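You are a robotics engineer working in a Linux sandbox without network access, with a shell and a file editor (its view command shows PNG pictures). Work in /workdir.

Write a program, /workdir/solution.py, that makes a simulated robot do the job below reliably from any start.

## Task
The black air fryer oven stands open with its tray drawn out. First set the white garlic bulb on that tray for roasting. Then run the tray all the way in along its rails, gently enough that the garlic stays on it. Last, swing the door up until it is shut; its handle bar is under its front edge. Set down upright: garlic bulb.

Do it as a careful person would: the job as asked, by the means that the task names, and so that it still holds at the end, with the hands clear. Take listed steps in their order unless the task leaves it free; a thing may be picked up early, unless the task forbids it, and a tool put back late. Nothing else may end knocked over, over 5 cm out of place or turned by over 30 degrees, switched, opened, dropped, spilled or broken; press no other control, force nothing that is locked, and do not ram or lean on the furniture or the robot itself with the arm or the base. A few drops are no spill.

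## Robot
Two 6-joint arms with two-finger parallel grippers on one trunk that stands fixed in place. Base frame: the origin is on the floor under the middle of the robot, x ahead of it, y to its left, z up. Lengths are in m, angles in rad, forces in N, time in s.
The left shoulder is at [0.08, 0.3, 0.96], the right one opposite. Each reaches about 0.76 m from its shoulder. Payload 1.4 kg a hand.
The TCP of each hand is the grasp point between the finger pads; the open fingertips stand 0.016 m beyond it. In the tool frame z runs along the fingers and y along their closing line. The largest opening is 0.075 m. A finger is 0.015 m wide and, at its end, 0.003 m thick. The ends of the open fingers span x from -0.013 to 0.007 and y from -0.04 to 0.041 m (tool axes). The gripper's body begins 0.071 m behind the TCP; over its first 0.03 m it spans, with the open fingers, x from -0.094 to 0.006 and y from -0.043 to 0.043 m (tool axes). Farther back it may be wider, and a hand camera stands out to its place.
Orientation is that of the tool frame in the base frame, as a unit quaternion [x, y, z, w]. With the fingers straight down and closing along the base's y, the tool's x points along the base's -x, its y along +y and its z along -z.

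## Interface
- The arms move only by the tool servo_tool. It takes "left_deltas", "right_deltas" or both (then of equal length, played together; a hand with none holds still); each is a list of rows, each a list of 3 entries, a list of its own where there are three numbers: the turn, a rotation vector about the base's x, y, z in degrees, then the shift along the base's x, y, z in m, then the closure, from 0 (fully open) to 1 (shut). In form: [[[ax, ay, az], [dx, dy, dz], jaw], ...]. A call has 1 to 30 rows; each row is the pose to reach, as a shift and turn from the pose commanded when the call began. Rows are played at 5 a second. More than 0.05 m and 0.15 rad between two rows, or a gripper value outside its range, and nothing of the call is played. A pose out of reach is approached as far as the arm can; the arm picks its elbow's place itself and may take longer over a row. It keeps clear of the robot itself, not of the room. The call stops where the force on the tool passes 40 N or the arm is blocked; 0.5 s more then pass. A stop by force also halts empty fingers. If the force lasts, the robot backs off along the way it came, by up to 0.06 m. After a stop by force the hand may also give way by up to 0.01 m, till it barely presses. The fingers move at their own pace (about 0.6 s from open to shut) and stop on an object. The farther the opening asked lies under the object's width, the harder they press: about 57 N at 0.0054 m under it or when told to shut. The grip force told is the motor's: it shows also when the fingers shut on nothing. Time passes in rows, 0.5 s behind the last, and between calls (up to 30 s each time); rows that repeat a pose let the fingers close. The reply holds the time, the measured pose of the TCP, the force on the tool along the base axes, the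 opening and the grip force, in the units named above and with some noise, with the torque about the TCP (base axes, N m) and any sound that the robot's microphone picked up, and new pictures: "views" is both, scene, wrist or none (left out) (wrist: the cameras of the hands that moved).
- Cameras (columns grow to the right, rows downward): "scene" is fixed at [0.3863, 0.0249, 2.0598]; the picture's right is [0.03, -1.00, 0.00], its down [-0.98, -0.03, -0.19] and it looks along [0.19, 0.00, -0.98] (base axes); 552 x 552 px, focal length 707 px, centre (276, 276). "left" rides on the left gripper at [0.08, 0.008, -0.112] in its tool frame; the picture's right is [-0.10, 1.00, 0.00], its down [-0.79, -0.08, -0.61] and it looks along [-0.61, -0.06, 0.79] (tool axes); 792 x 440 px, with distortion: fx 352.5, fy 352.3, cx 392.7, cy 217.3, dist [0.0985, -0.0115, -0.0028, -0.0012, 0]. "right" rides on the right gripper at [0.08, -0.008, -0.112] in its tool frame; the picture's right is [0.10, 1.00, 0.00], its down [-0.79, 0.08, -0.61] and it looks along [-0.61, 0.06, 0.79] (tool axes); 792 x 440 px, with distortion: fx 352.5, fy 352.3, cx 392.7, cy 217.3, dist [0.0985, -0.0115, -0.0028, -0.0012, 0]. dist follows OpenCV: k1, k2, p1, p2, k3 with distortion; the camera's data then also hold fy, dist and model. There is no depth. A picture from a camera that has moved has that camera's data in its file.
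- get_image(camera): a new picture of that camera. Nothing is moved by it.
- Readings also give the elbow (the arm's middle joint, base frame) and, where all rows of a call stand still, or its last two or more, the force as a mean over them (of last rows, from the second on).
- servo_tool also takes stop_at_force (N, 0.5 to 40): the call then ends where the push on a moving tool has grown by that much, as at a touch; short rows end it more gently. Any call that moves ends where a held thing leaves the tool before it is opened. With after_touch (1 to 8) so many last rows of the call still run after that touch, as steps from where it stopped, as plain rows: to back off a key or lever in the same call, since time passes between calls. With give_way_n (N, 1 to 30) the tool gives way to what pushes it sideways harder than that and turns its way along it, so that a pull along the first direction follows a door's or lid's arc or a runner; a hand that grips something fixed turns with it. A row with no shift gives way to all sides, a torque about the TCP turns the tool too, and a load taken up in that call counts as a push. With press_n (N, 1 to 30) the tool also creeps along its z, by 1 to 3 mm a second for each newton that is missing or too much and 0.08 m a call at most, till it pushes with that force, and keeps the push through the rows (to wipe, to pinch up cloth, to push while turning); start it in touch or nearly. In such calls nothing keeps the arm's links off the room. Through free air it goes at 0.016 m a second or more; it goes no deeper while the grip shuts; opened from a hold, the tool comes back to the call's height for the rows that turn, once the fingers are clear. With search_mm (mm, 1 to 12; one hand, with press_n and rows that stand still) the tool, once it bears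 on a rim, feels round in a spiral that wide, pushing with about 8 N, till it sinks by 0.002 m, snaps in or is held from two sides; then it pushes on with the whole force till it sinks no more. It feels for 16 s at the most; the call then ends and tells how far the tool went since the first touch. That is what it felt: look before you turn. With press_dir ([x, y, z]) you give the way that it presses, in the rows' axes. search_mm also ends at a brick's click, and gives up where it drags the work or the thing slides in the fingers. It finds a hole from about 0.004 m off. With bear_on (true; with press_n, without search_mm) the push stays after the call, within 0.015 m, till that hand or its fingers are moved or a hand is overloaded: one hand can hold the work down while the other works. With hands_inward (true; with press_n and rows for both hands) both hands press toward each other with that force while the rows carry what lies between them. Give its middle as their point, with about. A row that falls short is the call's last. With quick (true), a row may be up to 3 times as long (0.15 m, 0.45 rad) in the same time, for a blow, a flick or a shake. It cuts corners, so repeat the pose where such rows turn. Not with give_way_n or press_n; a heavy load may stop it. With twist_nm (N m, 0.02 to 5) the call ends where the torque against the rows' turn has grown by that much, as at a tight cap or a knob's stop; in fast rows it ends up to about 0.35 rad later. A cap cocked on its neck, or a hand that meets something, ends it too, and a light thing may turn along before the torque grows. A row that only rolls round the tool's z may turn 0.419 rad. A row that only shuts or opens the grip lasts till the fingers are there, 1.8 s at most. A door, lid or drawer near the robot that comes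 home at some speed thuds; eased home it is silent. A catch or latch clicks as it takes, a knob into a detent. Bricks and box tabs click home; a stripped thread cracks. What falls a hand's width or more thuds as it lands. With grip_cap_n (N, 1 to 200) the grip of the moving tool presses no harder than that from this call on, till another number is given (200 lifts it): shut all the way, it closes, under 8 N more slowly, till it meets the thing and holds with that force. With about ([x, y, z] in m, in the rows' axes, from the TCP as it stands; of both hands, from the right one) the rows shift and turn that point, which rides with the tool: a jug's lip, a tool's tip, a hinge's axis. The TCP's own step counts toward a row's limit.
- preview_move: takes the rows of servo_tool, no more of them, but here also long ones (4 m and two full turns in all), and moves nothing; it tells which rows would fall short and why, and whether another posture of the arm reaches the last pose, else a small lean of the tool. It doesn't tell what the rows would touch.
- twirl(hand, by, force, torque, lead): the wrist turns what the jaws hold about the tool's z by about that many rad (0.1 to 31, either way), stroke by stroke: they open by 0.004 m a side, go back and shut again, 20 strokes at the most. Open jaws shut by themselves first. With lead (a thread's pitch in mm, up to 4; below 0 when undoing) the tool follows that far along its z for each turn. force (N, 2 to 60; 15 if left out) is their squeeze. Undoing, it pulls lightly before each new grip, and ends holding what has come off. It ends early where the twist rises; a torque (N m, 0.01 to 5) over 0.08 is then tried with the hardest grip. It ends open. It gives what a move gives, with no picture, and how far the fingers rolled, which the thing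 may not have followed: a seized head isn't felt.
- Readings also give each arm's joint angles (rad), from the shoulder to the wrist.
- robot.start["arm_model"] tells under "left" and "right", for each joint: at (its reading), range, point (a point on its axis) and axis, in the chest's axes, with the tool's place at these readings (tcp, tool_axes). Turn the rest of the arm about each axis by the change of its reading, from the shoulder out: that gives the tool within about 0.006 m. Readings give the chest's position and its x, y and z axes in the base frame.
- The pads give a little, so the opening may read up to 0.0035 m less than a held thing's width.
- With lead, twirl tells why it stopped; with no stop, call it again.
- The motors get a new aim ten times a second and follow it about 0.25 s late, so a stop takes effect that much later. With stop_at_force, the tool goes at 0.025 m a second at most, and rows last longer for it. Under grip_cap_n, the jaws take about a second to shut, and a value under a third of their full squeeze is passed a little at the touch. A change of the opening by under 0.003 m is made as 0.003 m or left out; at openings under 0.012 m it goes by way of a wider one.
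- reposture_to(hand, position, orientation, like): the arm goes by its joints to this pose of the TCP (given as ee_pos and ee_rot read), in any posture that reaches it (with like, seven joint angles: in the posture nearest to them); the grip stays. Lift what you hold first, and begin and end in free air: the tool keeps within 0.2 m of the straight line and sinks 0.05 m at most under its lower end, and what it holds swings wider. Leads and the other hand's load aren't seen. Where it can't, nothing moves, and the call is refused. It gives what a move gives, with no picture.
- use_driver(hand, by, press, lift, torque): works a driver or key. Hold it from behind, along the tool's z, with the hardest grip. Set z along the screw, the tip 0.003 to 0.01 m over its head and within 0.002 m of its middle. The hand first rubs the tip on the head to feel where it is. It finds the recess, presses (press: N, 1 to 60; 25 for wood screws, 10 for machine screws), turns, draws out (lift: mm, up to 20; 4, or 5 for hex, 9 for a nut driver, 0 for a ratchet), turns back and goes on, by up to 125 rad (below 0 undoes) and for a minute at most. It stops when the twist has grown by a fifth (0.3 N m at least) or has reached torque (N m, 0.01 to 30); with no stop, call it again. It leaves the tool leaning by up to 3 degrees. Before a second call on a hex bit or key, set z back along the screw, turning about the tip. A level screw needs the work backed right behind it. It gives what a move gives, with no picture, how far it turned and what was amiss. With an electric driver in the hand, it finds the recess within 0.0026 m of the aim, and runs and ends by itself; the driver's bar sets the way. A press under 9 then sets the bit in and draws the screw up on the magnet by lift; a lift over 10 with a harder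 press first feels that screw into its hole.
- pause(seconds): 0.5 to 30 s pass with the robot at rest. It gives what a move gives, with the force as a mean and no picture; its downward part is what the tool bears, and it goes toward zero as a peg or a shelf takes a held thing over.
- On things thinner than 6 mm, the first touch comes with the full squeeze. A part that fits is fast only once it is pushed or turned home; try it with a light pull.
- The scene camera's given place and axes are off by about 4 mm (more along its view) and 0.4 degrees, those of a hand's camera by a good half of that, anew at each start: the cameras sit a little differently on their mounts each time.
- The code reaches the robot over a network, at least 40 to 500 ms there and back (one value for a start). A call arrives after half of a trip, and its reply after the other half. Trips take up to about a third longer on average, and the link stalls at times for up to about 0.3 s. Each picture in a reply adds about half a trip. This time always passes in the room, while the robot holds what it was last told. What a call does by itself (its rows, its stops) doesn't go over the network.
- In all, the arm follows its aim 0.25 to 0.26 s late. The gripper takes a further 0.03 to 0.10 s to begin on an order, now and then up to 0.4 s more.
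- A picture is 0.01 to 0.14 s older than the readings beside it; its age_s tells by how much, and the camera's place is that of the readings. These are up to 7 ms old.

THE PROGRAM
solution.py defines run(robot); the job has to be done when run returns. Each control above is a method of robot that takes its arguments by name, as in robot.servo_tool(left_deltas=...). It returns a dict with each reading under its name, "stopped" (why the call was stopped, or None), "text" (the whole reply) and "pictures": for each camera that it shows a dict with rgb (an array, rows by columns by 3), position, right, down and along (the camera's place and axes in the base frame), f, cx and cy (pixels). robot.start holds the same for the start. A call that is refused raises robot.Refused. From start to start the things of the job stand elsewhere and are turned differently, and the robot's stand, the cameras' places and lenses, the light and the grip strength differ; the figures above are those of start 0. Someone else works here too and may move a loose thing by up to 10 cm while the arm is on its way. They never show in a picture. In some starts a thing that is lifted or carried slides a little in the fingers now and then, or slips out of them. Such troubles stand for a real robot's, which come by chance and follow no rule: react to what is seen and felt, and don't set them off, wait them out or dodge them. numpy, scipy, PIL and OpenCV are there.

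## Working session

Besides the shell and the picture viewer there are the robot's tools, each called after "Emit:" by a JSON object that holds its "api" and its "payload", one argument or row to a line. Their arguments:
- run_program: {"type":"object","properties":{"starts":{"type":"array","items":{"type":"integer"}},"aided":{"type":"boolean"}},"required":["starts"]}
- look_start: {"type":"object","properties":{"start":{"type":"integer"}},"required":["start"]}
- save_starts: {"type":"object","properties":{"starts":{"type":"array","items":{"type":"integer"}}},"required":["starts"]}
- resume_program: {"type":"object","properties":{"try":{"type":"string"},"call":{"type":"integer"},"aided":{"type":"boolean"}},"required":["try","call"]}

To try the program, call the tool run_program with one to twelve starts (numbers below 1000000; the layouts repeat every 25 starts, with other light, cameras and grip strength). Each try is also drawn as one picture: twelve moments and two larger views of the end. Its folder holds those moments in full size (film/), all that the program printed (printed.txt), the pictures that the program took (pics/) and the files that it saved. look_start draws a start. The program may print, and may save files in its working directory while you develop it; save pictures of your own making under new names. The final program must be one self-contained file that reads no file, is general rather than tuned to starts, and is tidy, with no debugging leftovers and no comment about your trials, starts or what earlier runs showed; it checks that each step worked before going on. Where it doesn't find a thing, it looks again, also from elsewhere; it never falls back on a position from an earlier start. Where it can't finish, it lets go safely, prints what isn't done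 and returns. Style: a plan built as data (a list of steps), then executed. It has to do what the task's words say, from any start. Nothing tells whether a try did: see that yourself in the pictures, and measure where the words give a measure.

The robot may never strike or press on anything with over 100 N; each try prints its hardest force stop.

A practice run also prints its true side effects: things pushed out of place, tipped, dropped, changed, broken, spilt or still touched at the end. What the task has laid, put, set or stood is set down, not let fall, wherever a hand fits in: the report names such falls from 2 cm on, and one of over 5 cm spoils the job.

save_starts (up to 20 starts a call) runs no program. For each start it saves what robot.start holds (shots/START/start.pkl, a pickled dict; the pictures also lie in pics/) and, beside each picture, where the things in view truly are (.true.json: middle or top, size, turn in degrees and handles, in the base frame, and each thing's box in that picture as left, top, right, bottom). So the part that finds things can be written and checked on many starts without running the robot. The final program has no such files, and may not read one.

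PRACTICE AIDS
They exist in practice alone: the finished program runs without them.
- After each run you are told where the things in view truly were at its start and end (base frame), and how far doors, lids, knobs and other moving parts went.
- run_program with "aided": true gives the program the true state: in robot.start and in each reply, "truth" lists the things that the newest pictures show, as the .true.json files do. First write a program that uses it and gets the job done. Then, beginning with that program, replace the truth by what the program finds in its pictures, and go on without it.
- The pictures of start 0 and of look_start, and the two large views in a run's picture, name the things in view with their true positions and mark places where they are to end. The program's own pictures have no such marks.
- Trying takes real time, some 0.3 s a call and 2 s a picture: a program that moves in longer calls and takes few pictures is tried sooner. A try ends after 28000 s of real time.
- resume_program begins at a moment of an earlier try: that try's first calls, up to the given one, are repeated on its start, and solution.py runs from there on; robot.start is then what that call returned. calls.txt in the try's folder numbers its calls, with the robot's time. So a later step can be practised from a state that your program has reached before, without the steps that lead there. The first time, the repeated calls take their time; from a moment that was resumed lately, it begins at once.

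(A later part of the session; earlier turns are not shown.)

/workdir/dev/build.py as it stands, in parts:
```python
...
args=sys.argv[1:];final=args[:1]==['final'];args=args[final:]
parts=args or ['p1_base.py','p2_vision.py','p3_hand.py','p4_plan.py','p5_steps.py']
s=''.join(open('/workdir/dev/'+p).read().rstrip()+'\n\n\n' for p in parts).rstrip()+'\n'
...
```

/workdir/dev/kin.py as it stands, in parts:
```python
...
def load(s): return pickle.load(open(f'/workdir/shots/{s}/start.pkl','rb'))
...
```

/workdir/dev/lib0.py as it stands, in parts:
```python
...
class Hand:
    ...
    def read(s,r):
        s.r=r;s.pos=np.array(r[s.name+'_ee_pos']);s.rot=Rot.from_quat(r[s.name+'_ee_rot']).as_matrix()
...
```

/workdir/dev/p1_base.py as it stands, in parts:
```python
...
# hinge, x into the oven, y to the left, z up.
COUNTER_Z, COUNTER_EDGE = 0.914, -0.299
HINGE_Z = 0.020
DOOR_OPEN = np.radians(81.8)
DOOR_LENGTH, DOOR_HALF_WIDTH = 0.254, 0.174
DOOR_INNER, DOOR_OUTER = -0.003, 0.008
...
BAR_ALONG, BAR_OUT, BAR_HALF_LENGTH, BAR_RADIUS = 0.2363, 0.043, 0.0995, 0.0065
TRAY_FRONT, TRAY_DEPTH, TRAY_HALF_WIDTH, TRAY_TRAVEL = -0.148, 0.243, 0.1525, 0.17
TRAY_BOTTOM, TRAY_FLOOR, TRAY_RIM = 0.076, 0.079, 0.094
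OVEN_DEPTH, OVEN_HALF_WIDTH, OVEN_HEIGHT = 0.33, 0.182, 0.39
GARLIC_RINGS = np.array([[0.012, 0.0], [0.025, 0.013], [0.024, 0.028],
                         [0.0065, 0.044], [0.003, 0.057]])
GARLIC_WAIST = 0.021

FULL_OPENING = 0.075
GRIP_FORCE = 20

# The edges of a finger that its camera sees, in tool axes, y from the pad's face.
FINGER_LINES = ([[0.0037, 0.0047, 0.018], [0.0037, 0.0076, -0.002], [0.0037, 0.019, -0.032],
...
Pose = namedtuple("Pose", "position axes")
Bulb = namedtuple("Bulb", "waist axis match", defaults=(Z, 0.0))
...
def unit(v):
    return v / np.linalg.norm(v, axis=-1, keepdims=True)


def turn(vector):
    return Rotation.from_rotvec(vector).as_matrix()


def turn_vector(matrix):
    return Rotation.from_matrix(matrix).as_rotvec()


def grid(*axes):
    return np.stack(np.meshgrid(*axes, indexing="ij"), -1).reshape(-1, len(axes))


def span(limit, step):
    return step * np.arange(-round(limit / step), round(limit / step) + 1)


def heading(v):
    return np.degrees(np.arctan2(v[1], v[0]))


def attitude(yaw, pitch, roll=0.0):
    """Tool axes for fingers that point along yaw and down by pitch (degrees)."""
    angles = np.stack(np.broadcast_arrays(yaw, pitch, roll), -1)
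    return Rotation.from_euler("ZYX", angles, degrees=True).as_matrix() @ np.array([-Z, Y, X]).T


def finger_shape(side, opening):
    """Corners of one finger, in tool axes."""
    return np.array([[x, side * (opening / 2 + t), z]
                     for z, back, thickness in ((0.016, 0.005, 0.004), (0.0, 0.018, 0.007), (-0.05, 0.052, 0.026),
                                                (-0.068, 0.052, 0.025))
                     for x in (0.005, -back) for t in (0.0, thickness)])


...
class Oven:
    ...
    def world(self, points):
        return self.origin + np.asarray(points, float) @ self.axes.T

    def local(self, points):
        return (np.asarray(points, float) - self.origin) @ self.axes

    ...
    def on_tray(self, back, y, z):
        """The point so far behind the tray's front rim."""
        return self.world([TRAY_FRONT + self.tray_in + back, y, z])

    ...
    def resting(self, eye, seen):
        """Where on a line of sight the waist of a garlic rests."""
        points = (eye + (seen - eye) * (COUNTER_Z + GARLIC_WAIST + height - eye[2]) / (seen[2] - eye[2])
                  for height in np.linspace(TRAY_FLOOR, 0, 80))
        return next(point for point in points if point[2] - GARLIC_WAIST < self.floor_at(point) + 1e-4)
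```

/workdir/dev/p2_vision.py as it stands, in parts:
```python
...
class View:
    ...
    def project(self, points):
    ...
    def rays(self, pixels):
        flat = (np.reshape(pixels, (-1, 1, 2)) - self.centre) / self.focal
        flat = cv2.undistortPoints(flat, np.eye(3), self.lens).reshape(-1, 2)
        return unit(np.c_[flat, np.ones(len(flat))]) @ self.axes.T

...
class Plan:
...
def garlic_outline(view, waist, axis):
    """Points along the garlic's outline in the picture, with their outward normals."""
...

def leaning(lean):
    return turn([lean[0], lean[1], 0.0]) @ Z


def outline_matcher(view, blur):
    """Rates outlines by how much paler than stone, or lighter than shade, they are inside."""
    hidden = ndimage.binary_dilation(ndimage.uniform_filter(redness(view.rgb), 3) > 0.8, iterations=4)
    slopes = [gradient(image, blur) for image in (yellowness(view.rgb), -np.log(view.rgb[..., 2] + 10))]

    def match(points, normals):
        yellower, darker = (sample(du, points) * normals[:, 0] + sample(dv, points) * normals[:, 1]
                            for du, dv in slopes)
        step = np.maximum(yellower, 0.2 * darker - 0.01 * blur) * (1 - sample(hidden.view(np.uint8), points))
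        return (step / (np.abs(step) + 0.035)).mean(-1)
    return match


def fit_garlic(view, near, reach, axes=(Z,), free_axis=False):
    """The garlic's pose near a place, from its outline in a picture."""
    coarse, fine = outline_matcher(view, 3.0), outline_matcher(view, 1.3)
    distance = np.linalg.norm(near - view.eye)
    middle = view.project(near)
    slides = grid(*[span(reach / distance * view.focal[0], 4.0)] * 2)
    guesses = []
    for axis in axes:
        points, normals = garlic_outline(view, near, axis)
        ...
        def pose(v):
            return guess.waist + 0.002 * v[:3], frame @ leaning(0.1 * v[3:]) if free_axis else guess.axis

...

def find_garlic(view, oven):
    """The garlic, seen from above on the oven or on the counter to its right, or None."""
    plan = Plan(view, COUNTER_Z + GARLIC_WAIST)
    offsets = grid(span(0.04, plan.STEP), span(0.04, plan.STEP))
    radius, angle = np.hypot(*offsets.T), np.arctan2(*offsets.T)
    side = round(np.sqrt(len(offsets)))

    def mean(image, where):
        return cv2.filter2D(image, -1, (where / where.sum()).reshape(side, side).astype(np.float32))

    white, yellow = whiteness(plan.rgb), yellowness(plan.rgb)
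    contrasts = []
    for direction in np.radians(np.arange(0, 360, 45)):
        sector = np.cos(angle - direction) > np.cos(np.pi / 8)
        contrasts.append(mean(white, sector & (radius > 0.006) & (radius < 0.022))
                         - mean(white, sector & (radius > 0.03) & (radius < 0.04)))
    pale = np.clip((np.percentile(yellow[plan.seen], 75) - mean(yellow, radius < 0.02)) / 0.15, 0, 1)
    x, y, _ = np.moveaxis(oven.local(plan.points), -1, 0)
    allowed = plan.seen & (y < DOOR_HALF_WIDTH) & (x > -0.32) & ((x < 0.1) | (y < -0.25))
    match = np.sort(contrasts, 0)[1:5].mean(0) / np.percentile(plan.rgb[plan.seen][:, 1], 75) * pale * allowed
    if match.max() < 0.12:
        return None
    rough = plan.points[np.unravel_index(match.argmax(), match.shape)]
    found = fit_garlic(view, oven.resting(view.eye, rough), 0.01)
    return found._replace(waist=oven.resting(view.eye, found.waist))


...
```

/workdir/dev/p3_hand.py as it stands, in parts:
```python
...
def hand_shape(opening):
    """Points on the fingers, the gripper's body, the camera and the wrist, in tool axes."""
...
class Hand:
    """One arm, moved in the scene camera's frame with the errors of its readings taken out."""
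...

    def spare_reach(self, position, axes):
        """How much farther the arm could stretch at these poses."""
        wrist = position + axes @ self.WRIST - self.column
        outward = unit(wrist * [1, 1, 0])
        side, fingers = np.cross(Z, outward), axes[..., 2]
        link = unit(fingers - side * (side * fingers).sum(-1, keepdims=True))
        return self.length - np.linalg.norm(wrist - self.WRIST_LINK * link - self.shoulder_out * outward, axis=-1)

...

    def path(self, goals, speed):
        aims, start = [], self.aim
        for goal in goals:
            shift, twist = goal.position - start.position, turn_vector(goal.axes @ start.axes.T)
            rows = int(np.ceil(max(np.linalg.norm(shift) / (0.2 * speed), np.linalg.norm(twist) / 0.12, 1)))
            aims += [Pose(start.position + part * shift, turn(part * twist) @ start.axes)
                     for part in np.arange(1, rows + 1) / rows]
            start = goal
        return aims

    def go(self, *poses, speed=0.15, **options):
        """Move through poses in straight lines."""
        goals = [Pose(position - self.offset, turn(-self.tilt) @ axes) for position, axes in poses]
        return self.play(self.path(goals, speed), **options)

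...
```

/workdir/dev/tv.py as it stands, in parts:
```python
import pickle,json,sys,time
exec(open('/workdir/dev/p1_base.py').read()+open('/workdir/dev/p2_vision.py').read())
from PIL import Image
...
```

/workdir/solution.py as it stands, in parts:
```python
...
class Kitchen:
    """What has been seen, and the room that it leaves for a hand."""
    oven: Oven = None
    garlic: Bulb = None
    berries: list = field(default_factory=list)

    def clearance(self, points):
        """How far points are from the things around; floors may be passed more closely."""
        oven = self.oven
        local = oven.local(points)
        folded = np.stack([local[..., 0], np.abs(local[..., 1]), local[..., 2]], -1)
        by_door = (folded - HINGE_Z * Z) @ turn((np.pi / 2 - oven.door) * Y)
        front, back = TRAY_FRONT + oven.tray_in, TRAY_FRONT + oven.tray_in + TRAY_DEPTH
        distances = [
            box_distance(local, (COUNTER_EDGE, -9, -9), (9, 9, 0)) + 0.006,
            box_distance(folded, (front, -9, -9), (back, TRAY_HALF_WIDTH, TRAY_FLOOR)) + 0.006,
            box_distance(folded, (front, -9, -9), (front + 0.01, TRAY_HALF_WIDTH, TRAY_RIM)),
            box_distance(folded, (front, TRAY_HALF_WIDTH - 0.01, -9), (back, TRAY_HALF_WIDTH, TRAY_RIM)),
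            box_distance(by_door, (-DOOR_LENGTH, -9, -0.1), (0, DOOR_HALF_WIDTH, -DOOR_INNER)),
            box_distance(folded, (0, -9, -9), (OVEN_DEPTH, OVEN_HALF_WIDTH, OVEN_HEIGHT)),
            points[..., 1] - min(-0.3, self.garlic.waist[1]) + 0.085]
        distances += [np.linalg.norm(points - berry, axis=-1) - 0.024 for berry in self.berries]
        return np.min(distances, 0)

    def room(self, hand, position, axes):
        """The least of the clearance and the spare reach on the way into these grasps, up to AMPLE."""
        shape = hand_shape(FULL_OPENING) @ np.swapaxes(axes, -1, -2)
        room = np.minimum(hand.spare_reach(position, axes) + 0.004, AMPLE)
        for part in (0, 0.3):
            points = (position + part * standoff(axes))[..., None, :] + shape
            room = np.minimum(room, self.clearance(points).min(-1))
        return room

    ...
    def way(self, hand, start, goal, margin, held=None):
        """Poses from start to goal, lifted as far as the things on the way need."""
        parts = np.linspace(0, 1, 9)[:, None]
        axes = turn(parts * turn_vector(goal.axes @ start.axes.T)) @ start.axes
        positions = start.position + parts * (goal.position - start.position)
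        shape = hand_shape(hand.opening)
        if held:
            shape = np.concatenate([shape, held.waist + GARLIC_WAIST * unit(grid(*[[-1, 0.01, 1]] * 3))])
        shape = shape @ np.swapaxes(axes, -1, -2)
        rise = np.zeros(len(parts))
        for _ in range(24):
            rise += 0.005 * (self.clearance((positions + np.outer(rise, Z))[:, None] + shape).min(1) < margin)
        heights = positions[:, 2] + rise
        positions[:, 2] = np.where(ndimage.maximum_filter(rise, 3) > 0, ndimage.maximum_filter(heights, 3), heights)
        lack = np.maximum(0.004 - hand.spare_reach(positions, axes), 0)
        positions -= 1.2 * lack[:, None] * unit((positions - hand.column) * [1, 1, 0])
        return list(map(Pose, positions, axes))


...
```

View /tmp/m.png

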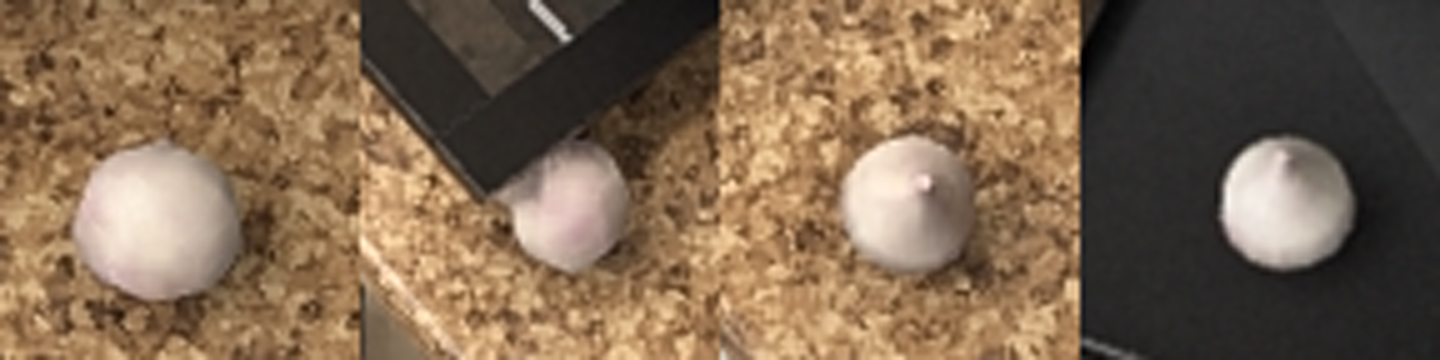

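```bash
cd /workdir/dev && python3 - <<'E'
p='p3_hand.py';s=open(p).read()
a=s.index("    def spare_reach(");b=s.index("    def path(")
s=s[:a]+'''    def as_read(self, position, axes):
        return Pose(position - self.offset, turn(-self.tilt) @ axes)

    def spare_reach(self, position, axes):
        """How much farther the arm could stretch at these commands, and whether the wrist bends so far."""
        wrist = position + axes @ self.WRIST - self.column
        outward = unit(wrist * [1, 1, 0])
        side, fingers = np.cross(Z, outward), axes[..., 2]
        link = unit(fingers - side * dot(side, fingers)[..., None])
        arm = wrist - self.WRIST_LINK * link - self.shoulder_out * outward
        stretch = np.linalg.norm(arm, axis=-1)
        forearm = np.arcsin(arm[..., 2] / stretch) - np.arccos(np.minimum(stretch / self.length, 1))
        bend = np.degrees(np.arctan2(link[..., 2], dot(link, outward)) - forearm)
        supple = ((-95 < bend) & (bend < 66) & (np.abs(dot(side, fingers)) < 0.95)
                  & (dot(axes[..., 0], np.cross(side, link)) > -0.33))
        return self.length - stretch, supple

    def within_reach(self, aim):
        lack = max(0.004 - self.spare_reach(*aim)[0], 0)
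        return Pose(aim.position - 1.05 * lack * unit((aim.position - self.column) * [1, 1, 0]), aim.axes)

    def play(self, aims, **options):
        """Command these poses, one a row. True if the arm got through them."""
        for first in range(0, len(aims), 30):
            part = [self.within_reach(aim) for aim in aims[first:first + 30]]
            rows = [[np.degrees(turn_vector(aim.axes @ self.aim.axes.T)).tolist(),
                     (aim.position - self.aim.position).tolist(), self.closure] for aim in part]
            self.reply = self.robot.servo_tool(**{f"{self.name}_deltas": rows}, **options)
            self.aim = part[-1]
            if self.reply["stopped"] or "out of reach" in self.reply["text"]:
                self.aim = self.reading
                return False
        return True

'''+s[b:]
s=s.replace('''        goals = [Pose(position - self.offset, turn(-self.tilt) @ axes) for position, axes in poses]
        return self.play(self.path(goals, speed), **options)''','''        return self.play(self.path([self.as_read(*pose) for pose in poses], speed), **options)''')
s=s.replace("np.linalg.norm(twist) / 0.12, 1)","np.linalg.norm(twist) / 0.12, 1)")
open(p,'w').write(s)
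p='p1_base.py';s=open(p).read()
s=s.replace('''def turn(vector):''','''def dot(a, b):
    return (a * b).sum(-1)


def turn(vector):''')
s=s.replace('''def finger_shape(''','''def tilt_of(axis):
    return np.degrees(np.arccos(np.clip(axis[..., 2], -1, 1)))


def waist_height(tilt):
    """How high the middle of a garlic's waist lies when it rests tilted so (degrees)."""
    radii, heights = GARLIC_RINGS.T
    return max(radii * np.sin(np.radians(tilt)) - (heights - GARLIC_WAIST) * np.cos(np.radians(tilt)))


def finger_shape(''')
s=s.replace("GARLIC_WAIST = 0.021\n","GARLIC_WAIST = 0.021\nGARLIC_RESTS = np.array([0, 45, 90, 123])  # the tilts at which its facets let it lie\n")
open(p,'w').write(s)
p='p2_vision.py';s=open(p).read()
a=s.index("def fit_garlic(");b=s.index("def find_garlic(")
s=s[:a]+'''def place_outlines(view, near, reach, axes):
    """For each way that the garlic might lie, about where near a place it best fits the picture."""
    matcher = outline_matcher(view, 2.5)
    distance = np.linalg.norm(near - view.eye)
    middle = view.project(near)
    slides = grid(*[span(reach / distance * view.focal[0], 3.0)] * 2)
    scales = np.exp(span(min(reach / distance, 0.2), 0.05))
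    bulbs = []
    for axis in axes:
        points, normals = garlic_outline(view, near, axis)
        match = np.array([matcher(middle + scale * (points[::2] - middle) + slides[:, None], normals[::2])
                          for scale in scales])
        scale, slide = np.unravel_index(match.argmax(), match.shape)
        waist = view.eye + view.rays(middle + slides[slide])[0] * distance / scales[scale]
        bulbs.append(Bulb(waist, axis, match.max()))
    return bulbs


def polish(view, bulbs):
    """These poses of the garlic, each shifted till its outline fits best."""
    matcher = outline_matcher(view, 1.5)
    polished = []
    for bulb in bulbs:
        result = minimize(lambda shift: -matcher(*garlic_outline(view, bulb.waist + 0.002 * shift, bulb.axis)),
                          np.zeros(3), method="Nelder-Mead",
                          options={"initial_simplex": np.eye(4, 3), "xatol": 0.1, "fatol": 2e-3, "maxfev": 80})
        polished.append(Bulb(bulb.waist + 0.002 * result.x, bulb.axis, -result.fun))
    return polished


def fit_garlic(view, expected, reach):
    """The garlic in a picture, within reach of where it is expected."""
    return polish(view, place_outlines(view, expected.waist, reach, [expected.axis]))[0]


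def fit_lie(views, near, reach):
    """How the garlic lies, from pictures taken from different sides."""
    tilts, ways = np.radians(grid(GARLIC_RESTS[1:], np.arange(0, 360, 15))).T
    axes = np.vstack([Z, np.c_[np.sin(tilts) * np.cos(ways), np.sin(tilts) * np.sin(ways), np.cos(tilts)]])
    rough = [place_outlines(view, near, reach, axes) for view in views]
    ranked = np.argsort([-sum(bulb.match for bulb in bulbs) for bulbs in zip(*rough)])
    fits = [polish(view, [bulbs[i] for i in {0, *ranked[:12]}]) for view, bulbs in zip(views, rough)]
    lies = [Bulb(np.mean([bulb.waist for bulb in bulbs], 0), bulbs[0].axis, np.mean([bulb.match for bulb in bulbs]))
            for bulbs in zip(*fits)]
    note('lies', [(int(tilt_of(b.axis).round()), int(heading(b.axis).round()), round(float(b.match), 3)) for b in sorted(lies, key=lambda b: -b.match)[:7] + lies[:1]])  #dbg
    return max(lies, key=lambda bulb: bulb.match + 0.015 * (bulb.axis[2] == 1))


'''+s[b:]
s=s.replace("found = fit_garlic(view, oven.resting(view.eye, rough), 0.01)","found = fit_garlic(view, Bulb(oven.resting(view.eye, rough)), 0.01)")
a=s.index("def leaning(");b=s.index("def outline_matcher(")
s=s[:a]+s[b:]
open(p,'w').write(s)
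E
cat > p4_plan.py <<'E'
# ---------------------------------------------------------------- planning

PITCHES = np.r_[0:24:4.0, 24:46:2.0, 46:90:4.0]
# Where the garlic's waist may lie in the hand. The shallower holds let the camera
# clear the counter with a flatter hand, which reaches farther.
HOLDS = np.array([[-0.002, 0, 0.005], [0.003, 0, 0.008], [0.006, 0, 0.011]])
AMPLE, SCANT = 0.014, 0.006

Spot = namedtuple("Spot", "floor price")
Carry = namedtuple("Carry", "merit room hand hold pick_axes goal put_axes")


def box_distance(coordinates, low, high):
    beyond = [np.maximum(a - values, values - b) for values, a, b in zip(coordinates, low, high)]
    return np.sqrt(sum(np.maximum(part, 0) ** 2 for part in beyond)) + np.minimum(np.maximum.reduce(beyond), 0)


def standoff(axes):
    """From a grasp back to the place where the hand waits and looks."""
    fingers = axes[..., 2]
    return -0.1 * unit(np.concatenate([fingers[..., :2], np.minimum(fingers[..., 2:], -0.6)], -1))


def merit_of(room):
    return room + 3 * np.minimum(room - SCANT, 0)


def tilt_price(tilt):
    """What it costs to let the garlic go at a tilt: the farther from upright and from a facet, the more."""
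    return np.min([0.01 * steps + 2.5e-4 * np.abs(tilt - rest) + 0.05 * (np.abs(tilt - rest) > 17)
                   for steps, rest in enumerate(GARLIC_RESTS)], 0)


@dataclass
class Kitchen:
    """What has been seen, and the room that it leaves for a hand."""
    oven: Oven = None
    garlic: Bulb = None
    berries: list = field(default_factory=list)

    def clearance(self, points):
        """How far points are from the things around; floors may be passed more closely."""
        oven = self.oven
        x, y, z = np.ascontiguousarray(np.moveaxis(oven.local(points), -1, 0), np.float32)
        both_sides = (x, np.abs(y), z)
        sin, cos = float(np.sin(oven.door)), float(np.cos(oven.door))
        by_door = ((z - HINGE_Z) * cos - x * sin, np.abs(y), (HINGE_Z - z) * sin - x * cos)
        front = TRAY_FRONT + oven.tray_in
        back, side = front + TRAY_DEPTH, TRAY_HALF_WIDTH
        distances = [
            box_distance((x, z), (COUNTER_EDGE, -9), (9, 0)) + 0.006,
            box_distance(both_sides, (front, -9, 0.03), (back, side, TRAY_FLOOR)) + 0.006,
            box_distance(both_sides, (front, -9, 0.03), (front + 0.01, side, TRAY_RIM)),
            box_distance(both_sides, (front, side - 0.01, 0.03), (back, side, TRAY_RIM)),
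            box_distance(by_door, (0, -9, DOOR_INNER), (DOOR_LENGTH, DOOR_HALF_WIDTH, DOOR_OUTER + 0.008)),
            box_distance(by_door, (0, -9, 0), (DOOR_LENGTH, BAR_HALF_LENGTH + 0.01, 0.06)),
            box_distance(both_sides, (0, -9, -9), (OVEN_DEPTH, OVEN_HALF_WIDTH, OVEN_HEIGHT)),
            y - COUNTER_END]
        distances += [np.sqrt((x - a) ** 2 + (y - b) ** 2 + (z - c) ** 2) - 0.024
                      for a, b, c in map(oven.local, self.berries)]
        return np.minimum.reduce(distances)

    def room(self, hand, position, axes):
        """The least of the clearance and the spare reach on the way into these grasps, up to AMPLE."""
        spare, supple = hand.spare_reach(*hand.as_read(position, axes))
        room = np.where(supple, np.minimum(0.7 * spare, AMPLE), -0.1)
        for part in (0, 0.25, 0.5):
            open_ = room > -0.01
            points = ((position + part * standoff(axes))[open_][:, None]
                      + hand_shape(FULL_OPENING) @ np.swapaxes(axes[open_], -1, -2))
            room[open_] = np.minimum(room[open_], self.clearance(points).min(-1, initial=AMPLE))
        return room

    def grasps(self, hand, waist, yaws, holds=HOLDS, pitches=PITCHES):
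        """The room for each hold, pitch and yaw off the arm's heading, and the tool's axes for the last two."""
        angles = grid(pitches, heading(waist - hand.column) + yaws)
        axes = attitude(angles[:, 1], angles[:, 0]).reshape(len(pitches), len(yaws), 3, 3)
        return np.array([self.room(hand, waist - axes @ hold, axes) for hold in holds]) - 3e-5 * np.abs(yaws), axes

    def tray_spots(self):
        return [Spot(self.oven.on_tray(back, y, TRAY_FLOOR), 0.03 * np.hypot(back - 0.1, 0.5 * y))
                for back, y in product((0.052, 0.065, 0.08, 0.095), span(0.1, 0.05))]

    def counter_spots(self, hand, pitches):
        """The free places beside the door that this hand takes the garlic from best, at these pitches."""
        around = 0.035 * turn(np.outer(np.radians(np.arange(0, 360, 30)), Z)) @ X + 0.035 * Z
        spots = []
        for x, y in grid(COUNTER_EDGE + np.arange(0.07, 0.16, 0.02), np.arange(-0.45, -0.24, 0.02)):
            floor = self.oven.world([x, y, 0])
            if self.clearance(floor + around).min() > 0.02:
                room = self.grasps(hand, floor + GARLIC_WAIST * Z, span(36, 12), HOLDS[:1], pitches)[0].max(-1).mean()
                spots.append(Spot(floor, AMPLE - room + 0.03 * (COUNTER_EDGE + 0.15 - x)))
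        spots.sort(key=lambda spot: spot.price)
        return [Spot(floor, price - spots[0].price) for floor, price in spots[:8]]

    def best_carry(self, hand, spots, may_lean=True):
        """The grasp and the spot that leave the most room and the garlic most nearly upright."""
        garlic = self.garlic
        room, axes = self.grasps(hand, garlic.waist, span(112, 8))
        puts = [self.grasps(hand, spot.floor + GARLIC_WAIST * Z, span(36, 9)) for spot in spots]
        put_room = np.array([put[0] for put in puts])
        put_merit = merit_of(put_room) - np.reshape([spot.price for spot in spots], (-1, 1, 1, 1))

        held = garlic.axis @ axes
        tilt = np.degrees(np.arccos(np.clip(held @ (Z @ attitude(0, PITCHES)).T, -1, 1)))
        price = tilt_price(tilt) + (tilt > 10) * (not may_lean) + 0.012 * held[..., 1:2] ** 2
        price += 3e-5 * np.abs(PITCHES - 42)[:, None, None]
        merit = (merit_of(room)[..., None] + put_merit.max((0, 3))[:, None, None] - AMPLE - price
                 - 0.003 * np.arange(len(HOLDS))[:, None, None, None])
        hold, pitch, yaw, put_pitch = best = np.unravel_index(merit.argmax(), merit.shape)
        spot, put_yaw = np.unravel_index(put_merit[:, hold, put_pitch].argmax(), (len(spots), put_merit.shape[-1]))
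        put_axes = puts[spot][1][put_pitch, put_yaw]
        goal = Bulb(spots[spot].floor + waist_height(tilt[best[1:]]) * Z, put_axes @ held[pitch, yaw])
        return Carry(merit[best], min(room[best[:3]], put_room[spot, hold, put_pitch, put_yaw]),
                     hand, HOLDS[hold], axes[pitch, yaw], goal, put_axes)

    def next_carry(self, hands, left, right):
        """Onto the tray if that can be done at once. Else to a spot on the counter: an upright garlic
        for the left hand to take over, a tipped one for the right hand to turn further."""
        def best(spots, may_lean):
            return max((self.best_carry(hand, spots, may_lean) for hand in hands), key=lambda carry: carry.merit)

        direct = best(self.tray_spots(), False)
        if direct.merit > SCANT:
            return direct
        upright = tilt_of(self.garlic.axis) < 20
        spots = self.counter_spots(left, np.array([34.0, 40.0])) if upright else self.counter_spots(right, np.array([8.0, 74.0]))
        if not spots or upright and min(np.linalg.norm(spot.floor[:2] - self.garlic.waist[:2]) for spot in spots[:2]) < 0.02:
            return direct
        return max(direct, best(spots, True), key=lambda carry: carry.merit)

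    def lookouts(self, hand):
        """Two poses from which the hand's camera sees the garlic from well apart, and how far apart."""
        waist = self.garlic.waist
        yaws = heading(waist - hand.column) + span(72, 8)
        axes = attitude(yaws, 45)
        positions = waist + 0.06 * Z - 0.11 * attitude(yaws, 0)[..., 2]
        shape = positions[:, None] + hand_shape(FULL_OPENING) @ np.swapaxes(axes, -1, -2)
        sight_lines = np.linspace(waist, positions + axes @ CAMERA, 12)[3:]
        spare, supple = hand.spare_reach(*hand.as_read(positions, axes))
        usable = np.flatnonzero(supple & (spare > 0.01) & (self.clearance(shape).min(1) > 0.02)
                                & (self.clearance(sight_lines).min(0) > 0.015))
        pairs = [(-abs(abs(yaws[a] - yaws[b]) - 72) - 0.1 * abs(a + b + 1 - len(yaws)), a, b) for a, b in product(usable, usable) if a <= b]
        if not pairs:
            return -np.inf, []
        merit, *pair = max(pairs)
        return merit, [Pose(positions[i], axes[i]) for i in pair]

    def way(self, hand, start, goal, margin, waist=None):
        """Poses from start to goal, lifted as far as the things on the way need."""
        parts = np.linspace(0, 1, 9)[:, None]
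        yaws, pitches = np.array([[heading(np.cross(pose.axes[:, 1], Z)), np.degrees(np.arctan2(-pose.axes[2, 2], -pose.axes[2, 0]))] for pose in (start, goal)]).T
        axes = attitude(np.linspace(*yaws, len(parts)), np.linspace(*pitches, len(parts)))
        positions = start.position + parts * (goal.position - start.position)
        shape = hand_shape(hand.opening)
        if waist is not None:
            shape = np.concatenate([shape, waist + 0.025 * unit(grid(*[[-1, 0.01, 1]] * 3))])
        shape = shape @ np.swapaxes(axes, -1, -2)
        rises = np.arange(0, 0.13, 0.005)
        gaps = np.array([self.clearance((positions + rise * Z)[:, None] + shape).min(1) for rise in rises])
        rise = rises[(np.minimum(gaps, margin) - 0.01 * rises[:, None]).argmax(0)]
        heights = positions[:, 2] + rise
        needed = ndimage.maximum_filter(np.where(rise > 0, heights, 0), 5 if waist is not None else 3)
        positions[:, 2] = np.maximum(heights, needed)
        return list(map(Pose, positions, axes))
E
python3 - <<'E'
p='/workdir/dev/p1_base.py';s=open(p).read()
s=s.replace("COUNTER_Z, COUNTER_EDGE = 0.914, -0.299\n","COUNTER_Z, COUNTER_EDGE, COUNTER_END = 0.914, -0.299, -0.56\n")
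s=s.replace("GRIP_FORCE = 20\n","GRIP_FORCE = 20\nCAMERA = np.array([0.08, 0.0, -0.112])\n")
open(p,'w').write(s)
E
cat > t6.py <<'E'
import pickle,json,sys,time
def note(*a): print(*a)
exec(''.join(open('/workdir/dev/'+p).read()+'\n' for p in ['p1_base.py','p2_vision.py','p3_hand.py','p4_plan.py']))
np.set_printoptions(precision=3,suppress=True,linewidth=170)
def thing(T,n): return [x for x in T if x['name']==n][0]
def ypr(R): return Rotation.from_matrix(R @ np.array([-Z, Y, X])).as_euler("ZYX", degrees=True).round(0)
class Rb: pass
def setup(s):
    rb=Rb();rb.start=pickle.load(open(f'/workdir/shots/{s}/start.pkl','rb'));T=json.load(open(f'/workdir/shots/{s}/pics/000_scene.true.json'))['things']
    pv=thing(T,'air fryer oven door')['pivot'];o=Oven(np.array([pv[0],pv[1],COUNTER_Z]))
    k=Kitchen(o,Bulb(np.r_[thing(T,'garlic bulb')['centre'][:2],COUNTER_Z+GARLIC_WAIST]),[np.array(thing(T,'hulled strawberry')['centre'])])
    return k,Hand(rb,'left'),Hand(rb,'right')
def lie(t,h): t,h=np.radians([t,h]);return np.array([np.sin(t)*np.cos(h),np.sin(t)*np.sin(h),np.cos(t)])
def chain(k,L,R,n=6):
    t=time.time();out=''
    for leg in range(n):
        c=k.next_carry((L,R),L,R);w=c.goal.waist;tl=tilt_of(c.goal.axis)
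        out+=f' | {c.hand.name[0]} {c.room*1000:.0f} {ypr(c.pick_axes)[:2].astype(int).tolist()} h{c.hold[2]*1000:.0f}>{(k.oven.local(w)[:2]*1000).round().astype(int).tolist()}{ypr(c.put_axes)[:2].astype(int).tolist()} t{tl:.0f}'
        rest=GARLIC_RESTS[np.abs(GARLIC_RESTS-tl).argmin()]
        k.garlic=Bulb(w,lie(rest,heading(c.goal.axis)))
        if w[2]>0.98 or c.room<-0.005: break
    return out+f' {time.time()-t:.0f}s'
if __name__=='__main__':
  for s in range(25):
    k,L,R=setup(s);print(s,chain(k,L,R))
E
python3 t6.py
```

```text
0  | r 13 [40, 46] h5>[-209, -270][22, 46] t0 | l 13 [-14, 34] h5>[-83, 50][-7, 34] t0 1s
1  | r 14 [5, 42] h5>[-209, -270][22, 42] t0 | l 13 [-14, 34] h5>[-83, 50][-7, 34] t0 1s
2  | r 14 [13, 42] h5>[-229, -270][17, 42] t0 | l 13 [-19, 32] h5>[-96, 50][-12, 34] t2 1s
3  | r 14 [17, 42] h5>[-229, -270][17, 42] t0 | l 13 [-19, 32] h5>[-96, 50][-12, 34] t2 1s
4  | l 14 [-26, 24] h5>[-83, 50][-7, 34] t10 0s
5  | r 14 [9, 42] h5>[-209, -270][22, 42] t0 | l 13 [-14, 34] h5>[-83, 50][-7, 34] t0 1s
6  | r 11 [11, 38] h5>[-229, -270][17, 38] t0 | l 13 [-19, 32] h5>[-96, 50][-12, 34] t2 1s
7  | r 14 [18, 42] h5>[-229, -270][17, 42] t0 | l 13 [-19, 32] h5>[-96, 50][-12, 34] t2 1s
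8  | r 14 [14, 42] h5>[-209, -270][22, 42] t0 | l 13 [-14, 34] h5>[-83, 50][-7, 34] t0 1s
9  | r 14 [5, 42] h5>[-229, -270][17, 42] t0 | l 13 [-19, 32] h5>[-96, 50][-12, 34] t2 1s
10  | r 14 [17, 42] h5>[-209, -270][22, 42] t0 | l 13 [-14, 34] h5>[-83, 50][-7, 34] t0 1s
11  | r 14 [16, 42] h5>[-229, -290][17, 42] t0 | l 14 [-47, 34] h5>[-53, 0][-16, 34] t0 1s
12  | r 14 [16, 42] h5>[-209, -270][22, 42] t0 | l 13 [-14, 34] h5>[-83, 50][-7, 34] t0 1s
13  | r 13 [52, 40] h5>[-83, -50][25, 34] t6 0s
14  | r 14 [4, 42] h5>[-209, -270][22, 42] t0 | l 13 [-14, 34] h5>[-83, 50][-7, 34] t0 1s
15  | r 14 [9, 42] h5>[-209, -270][22, 42] t0 | l 13 [-14, 34] h5>[-83, 50][-7, 34] t0 1s
16  | r 14 [8, 42] h5>[-229, -290][17, 42] t0 | l 14 [-47, 34] h5>[-53, 0][-16, 34] t0 1s
17  | r 14 [7, 42] h5>[-229, -270][17, 42] t0 | l 13 [-19, 32] h5>[-96, 50][-12, 34] t2 1s
18  | r 14 [4, 40] h5>[-209, -270][22, 40] t0 | l 13 [-14, 34] h5>[-83, 50][-7, 34] t0 1s
19  | r -0 [6, 30] h11>[-209, -270][22, 30] t0 | l 13 [-14, 34] h5>[-83, 50][-7, 34] t0 1s
20  | l 14 [-41, 34] h5>[-83, 50][-7, 34] t0 0s
21  | r 14 [12, 42] h5>[-229, -250][14, 42] t0 | l 11 [-13, 24] h5>[-96, 50][-16, 34] t10 1s
22  | r 14 [2, 40] h5>[-209, -270][22, 40] t0 | l 13 [-14, 34] h5>[-83, 50][-7, 34] t0 1s
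23  | r 9 [9, 38] h5>[-209, -270][22, 38] t0 | l 13 [-14, 34] h5>[-83, 50][-7, 34] t0 1s
24  | r 14 [10, 42] h5>[-229, -270][17, 42] t0 | l 13 [-19, 32] h5>[-96, 50][-12, 34] t2 1s
```

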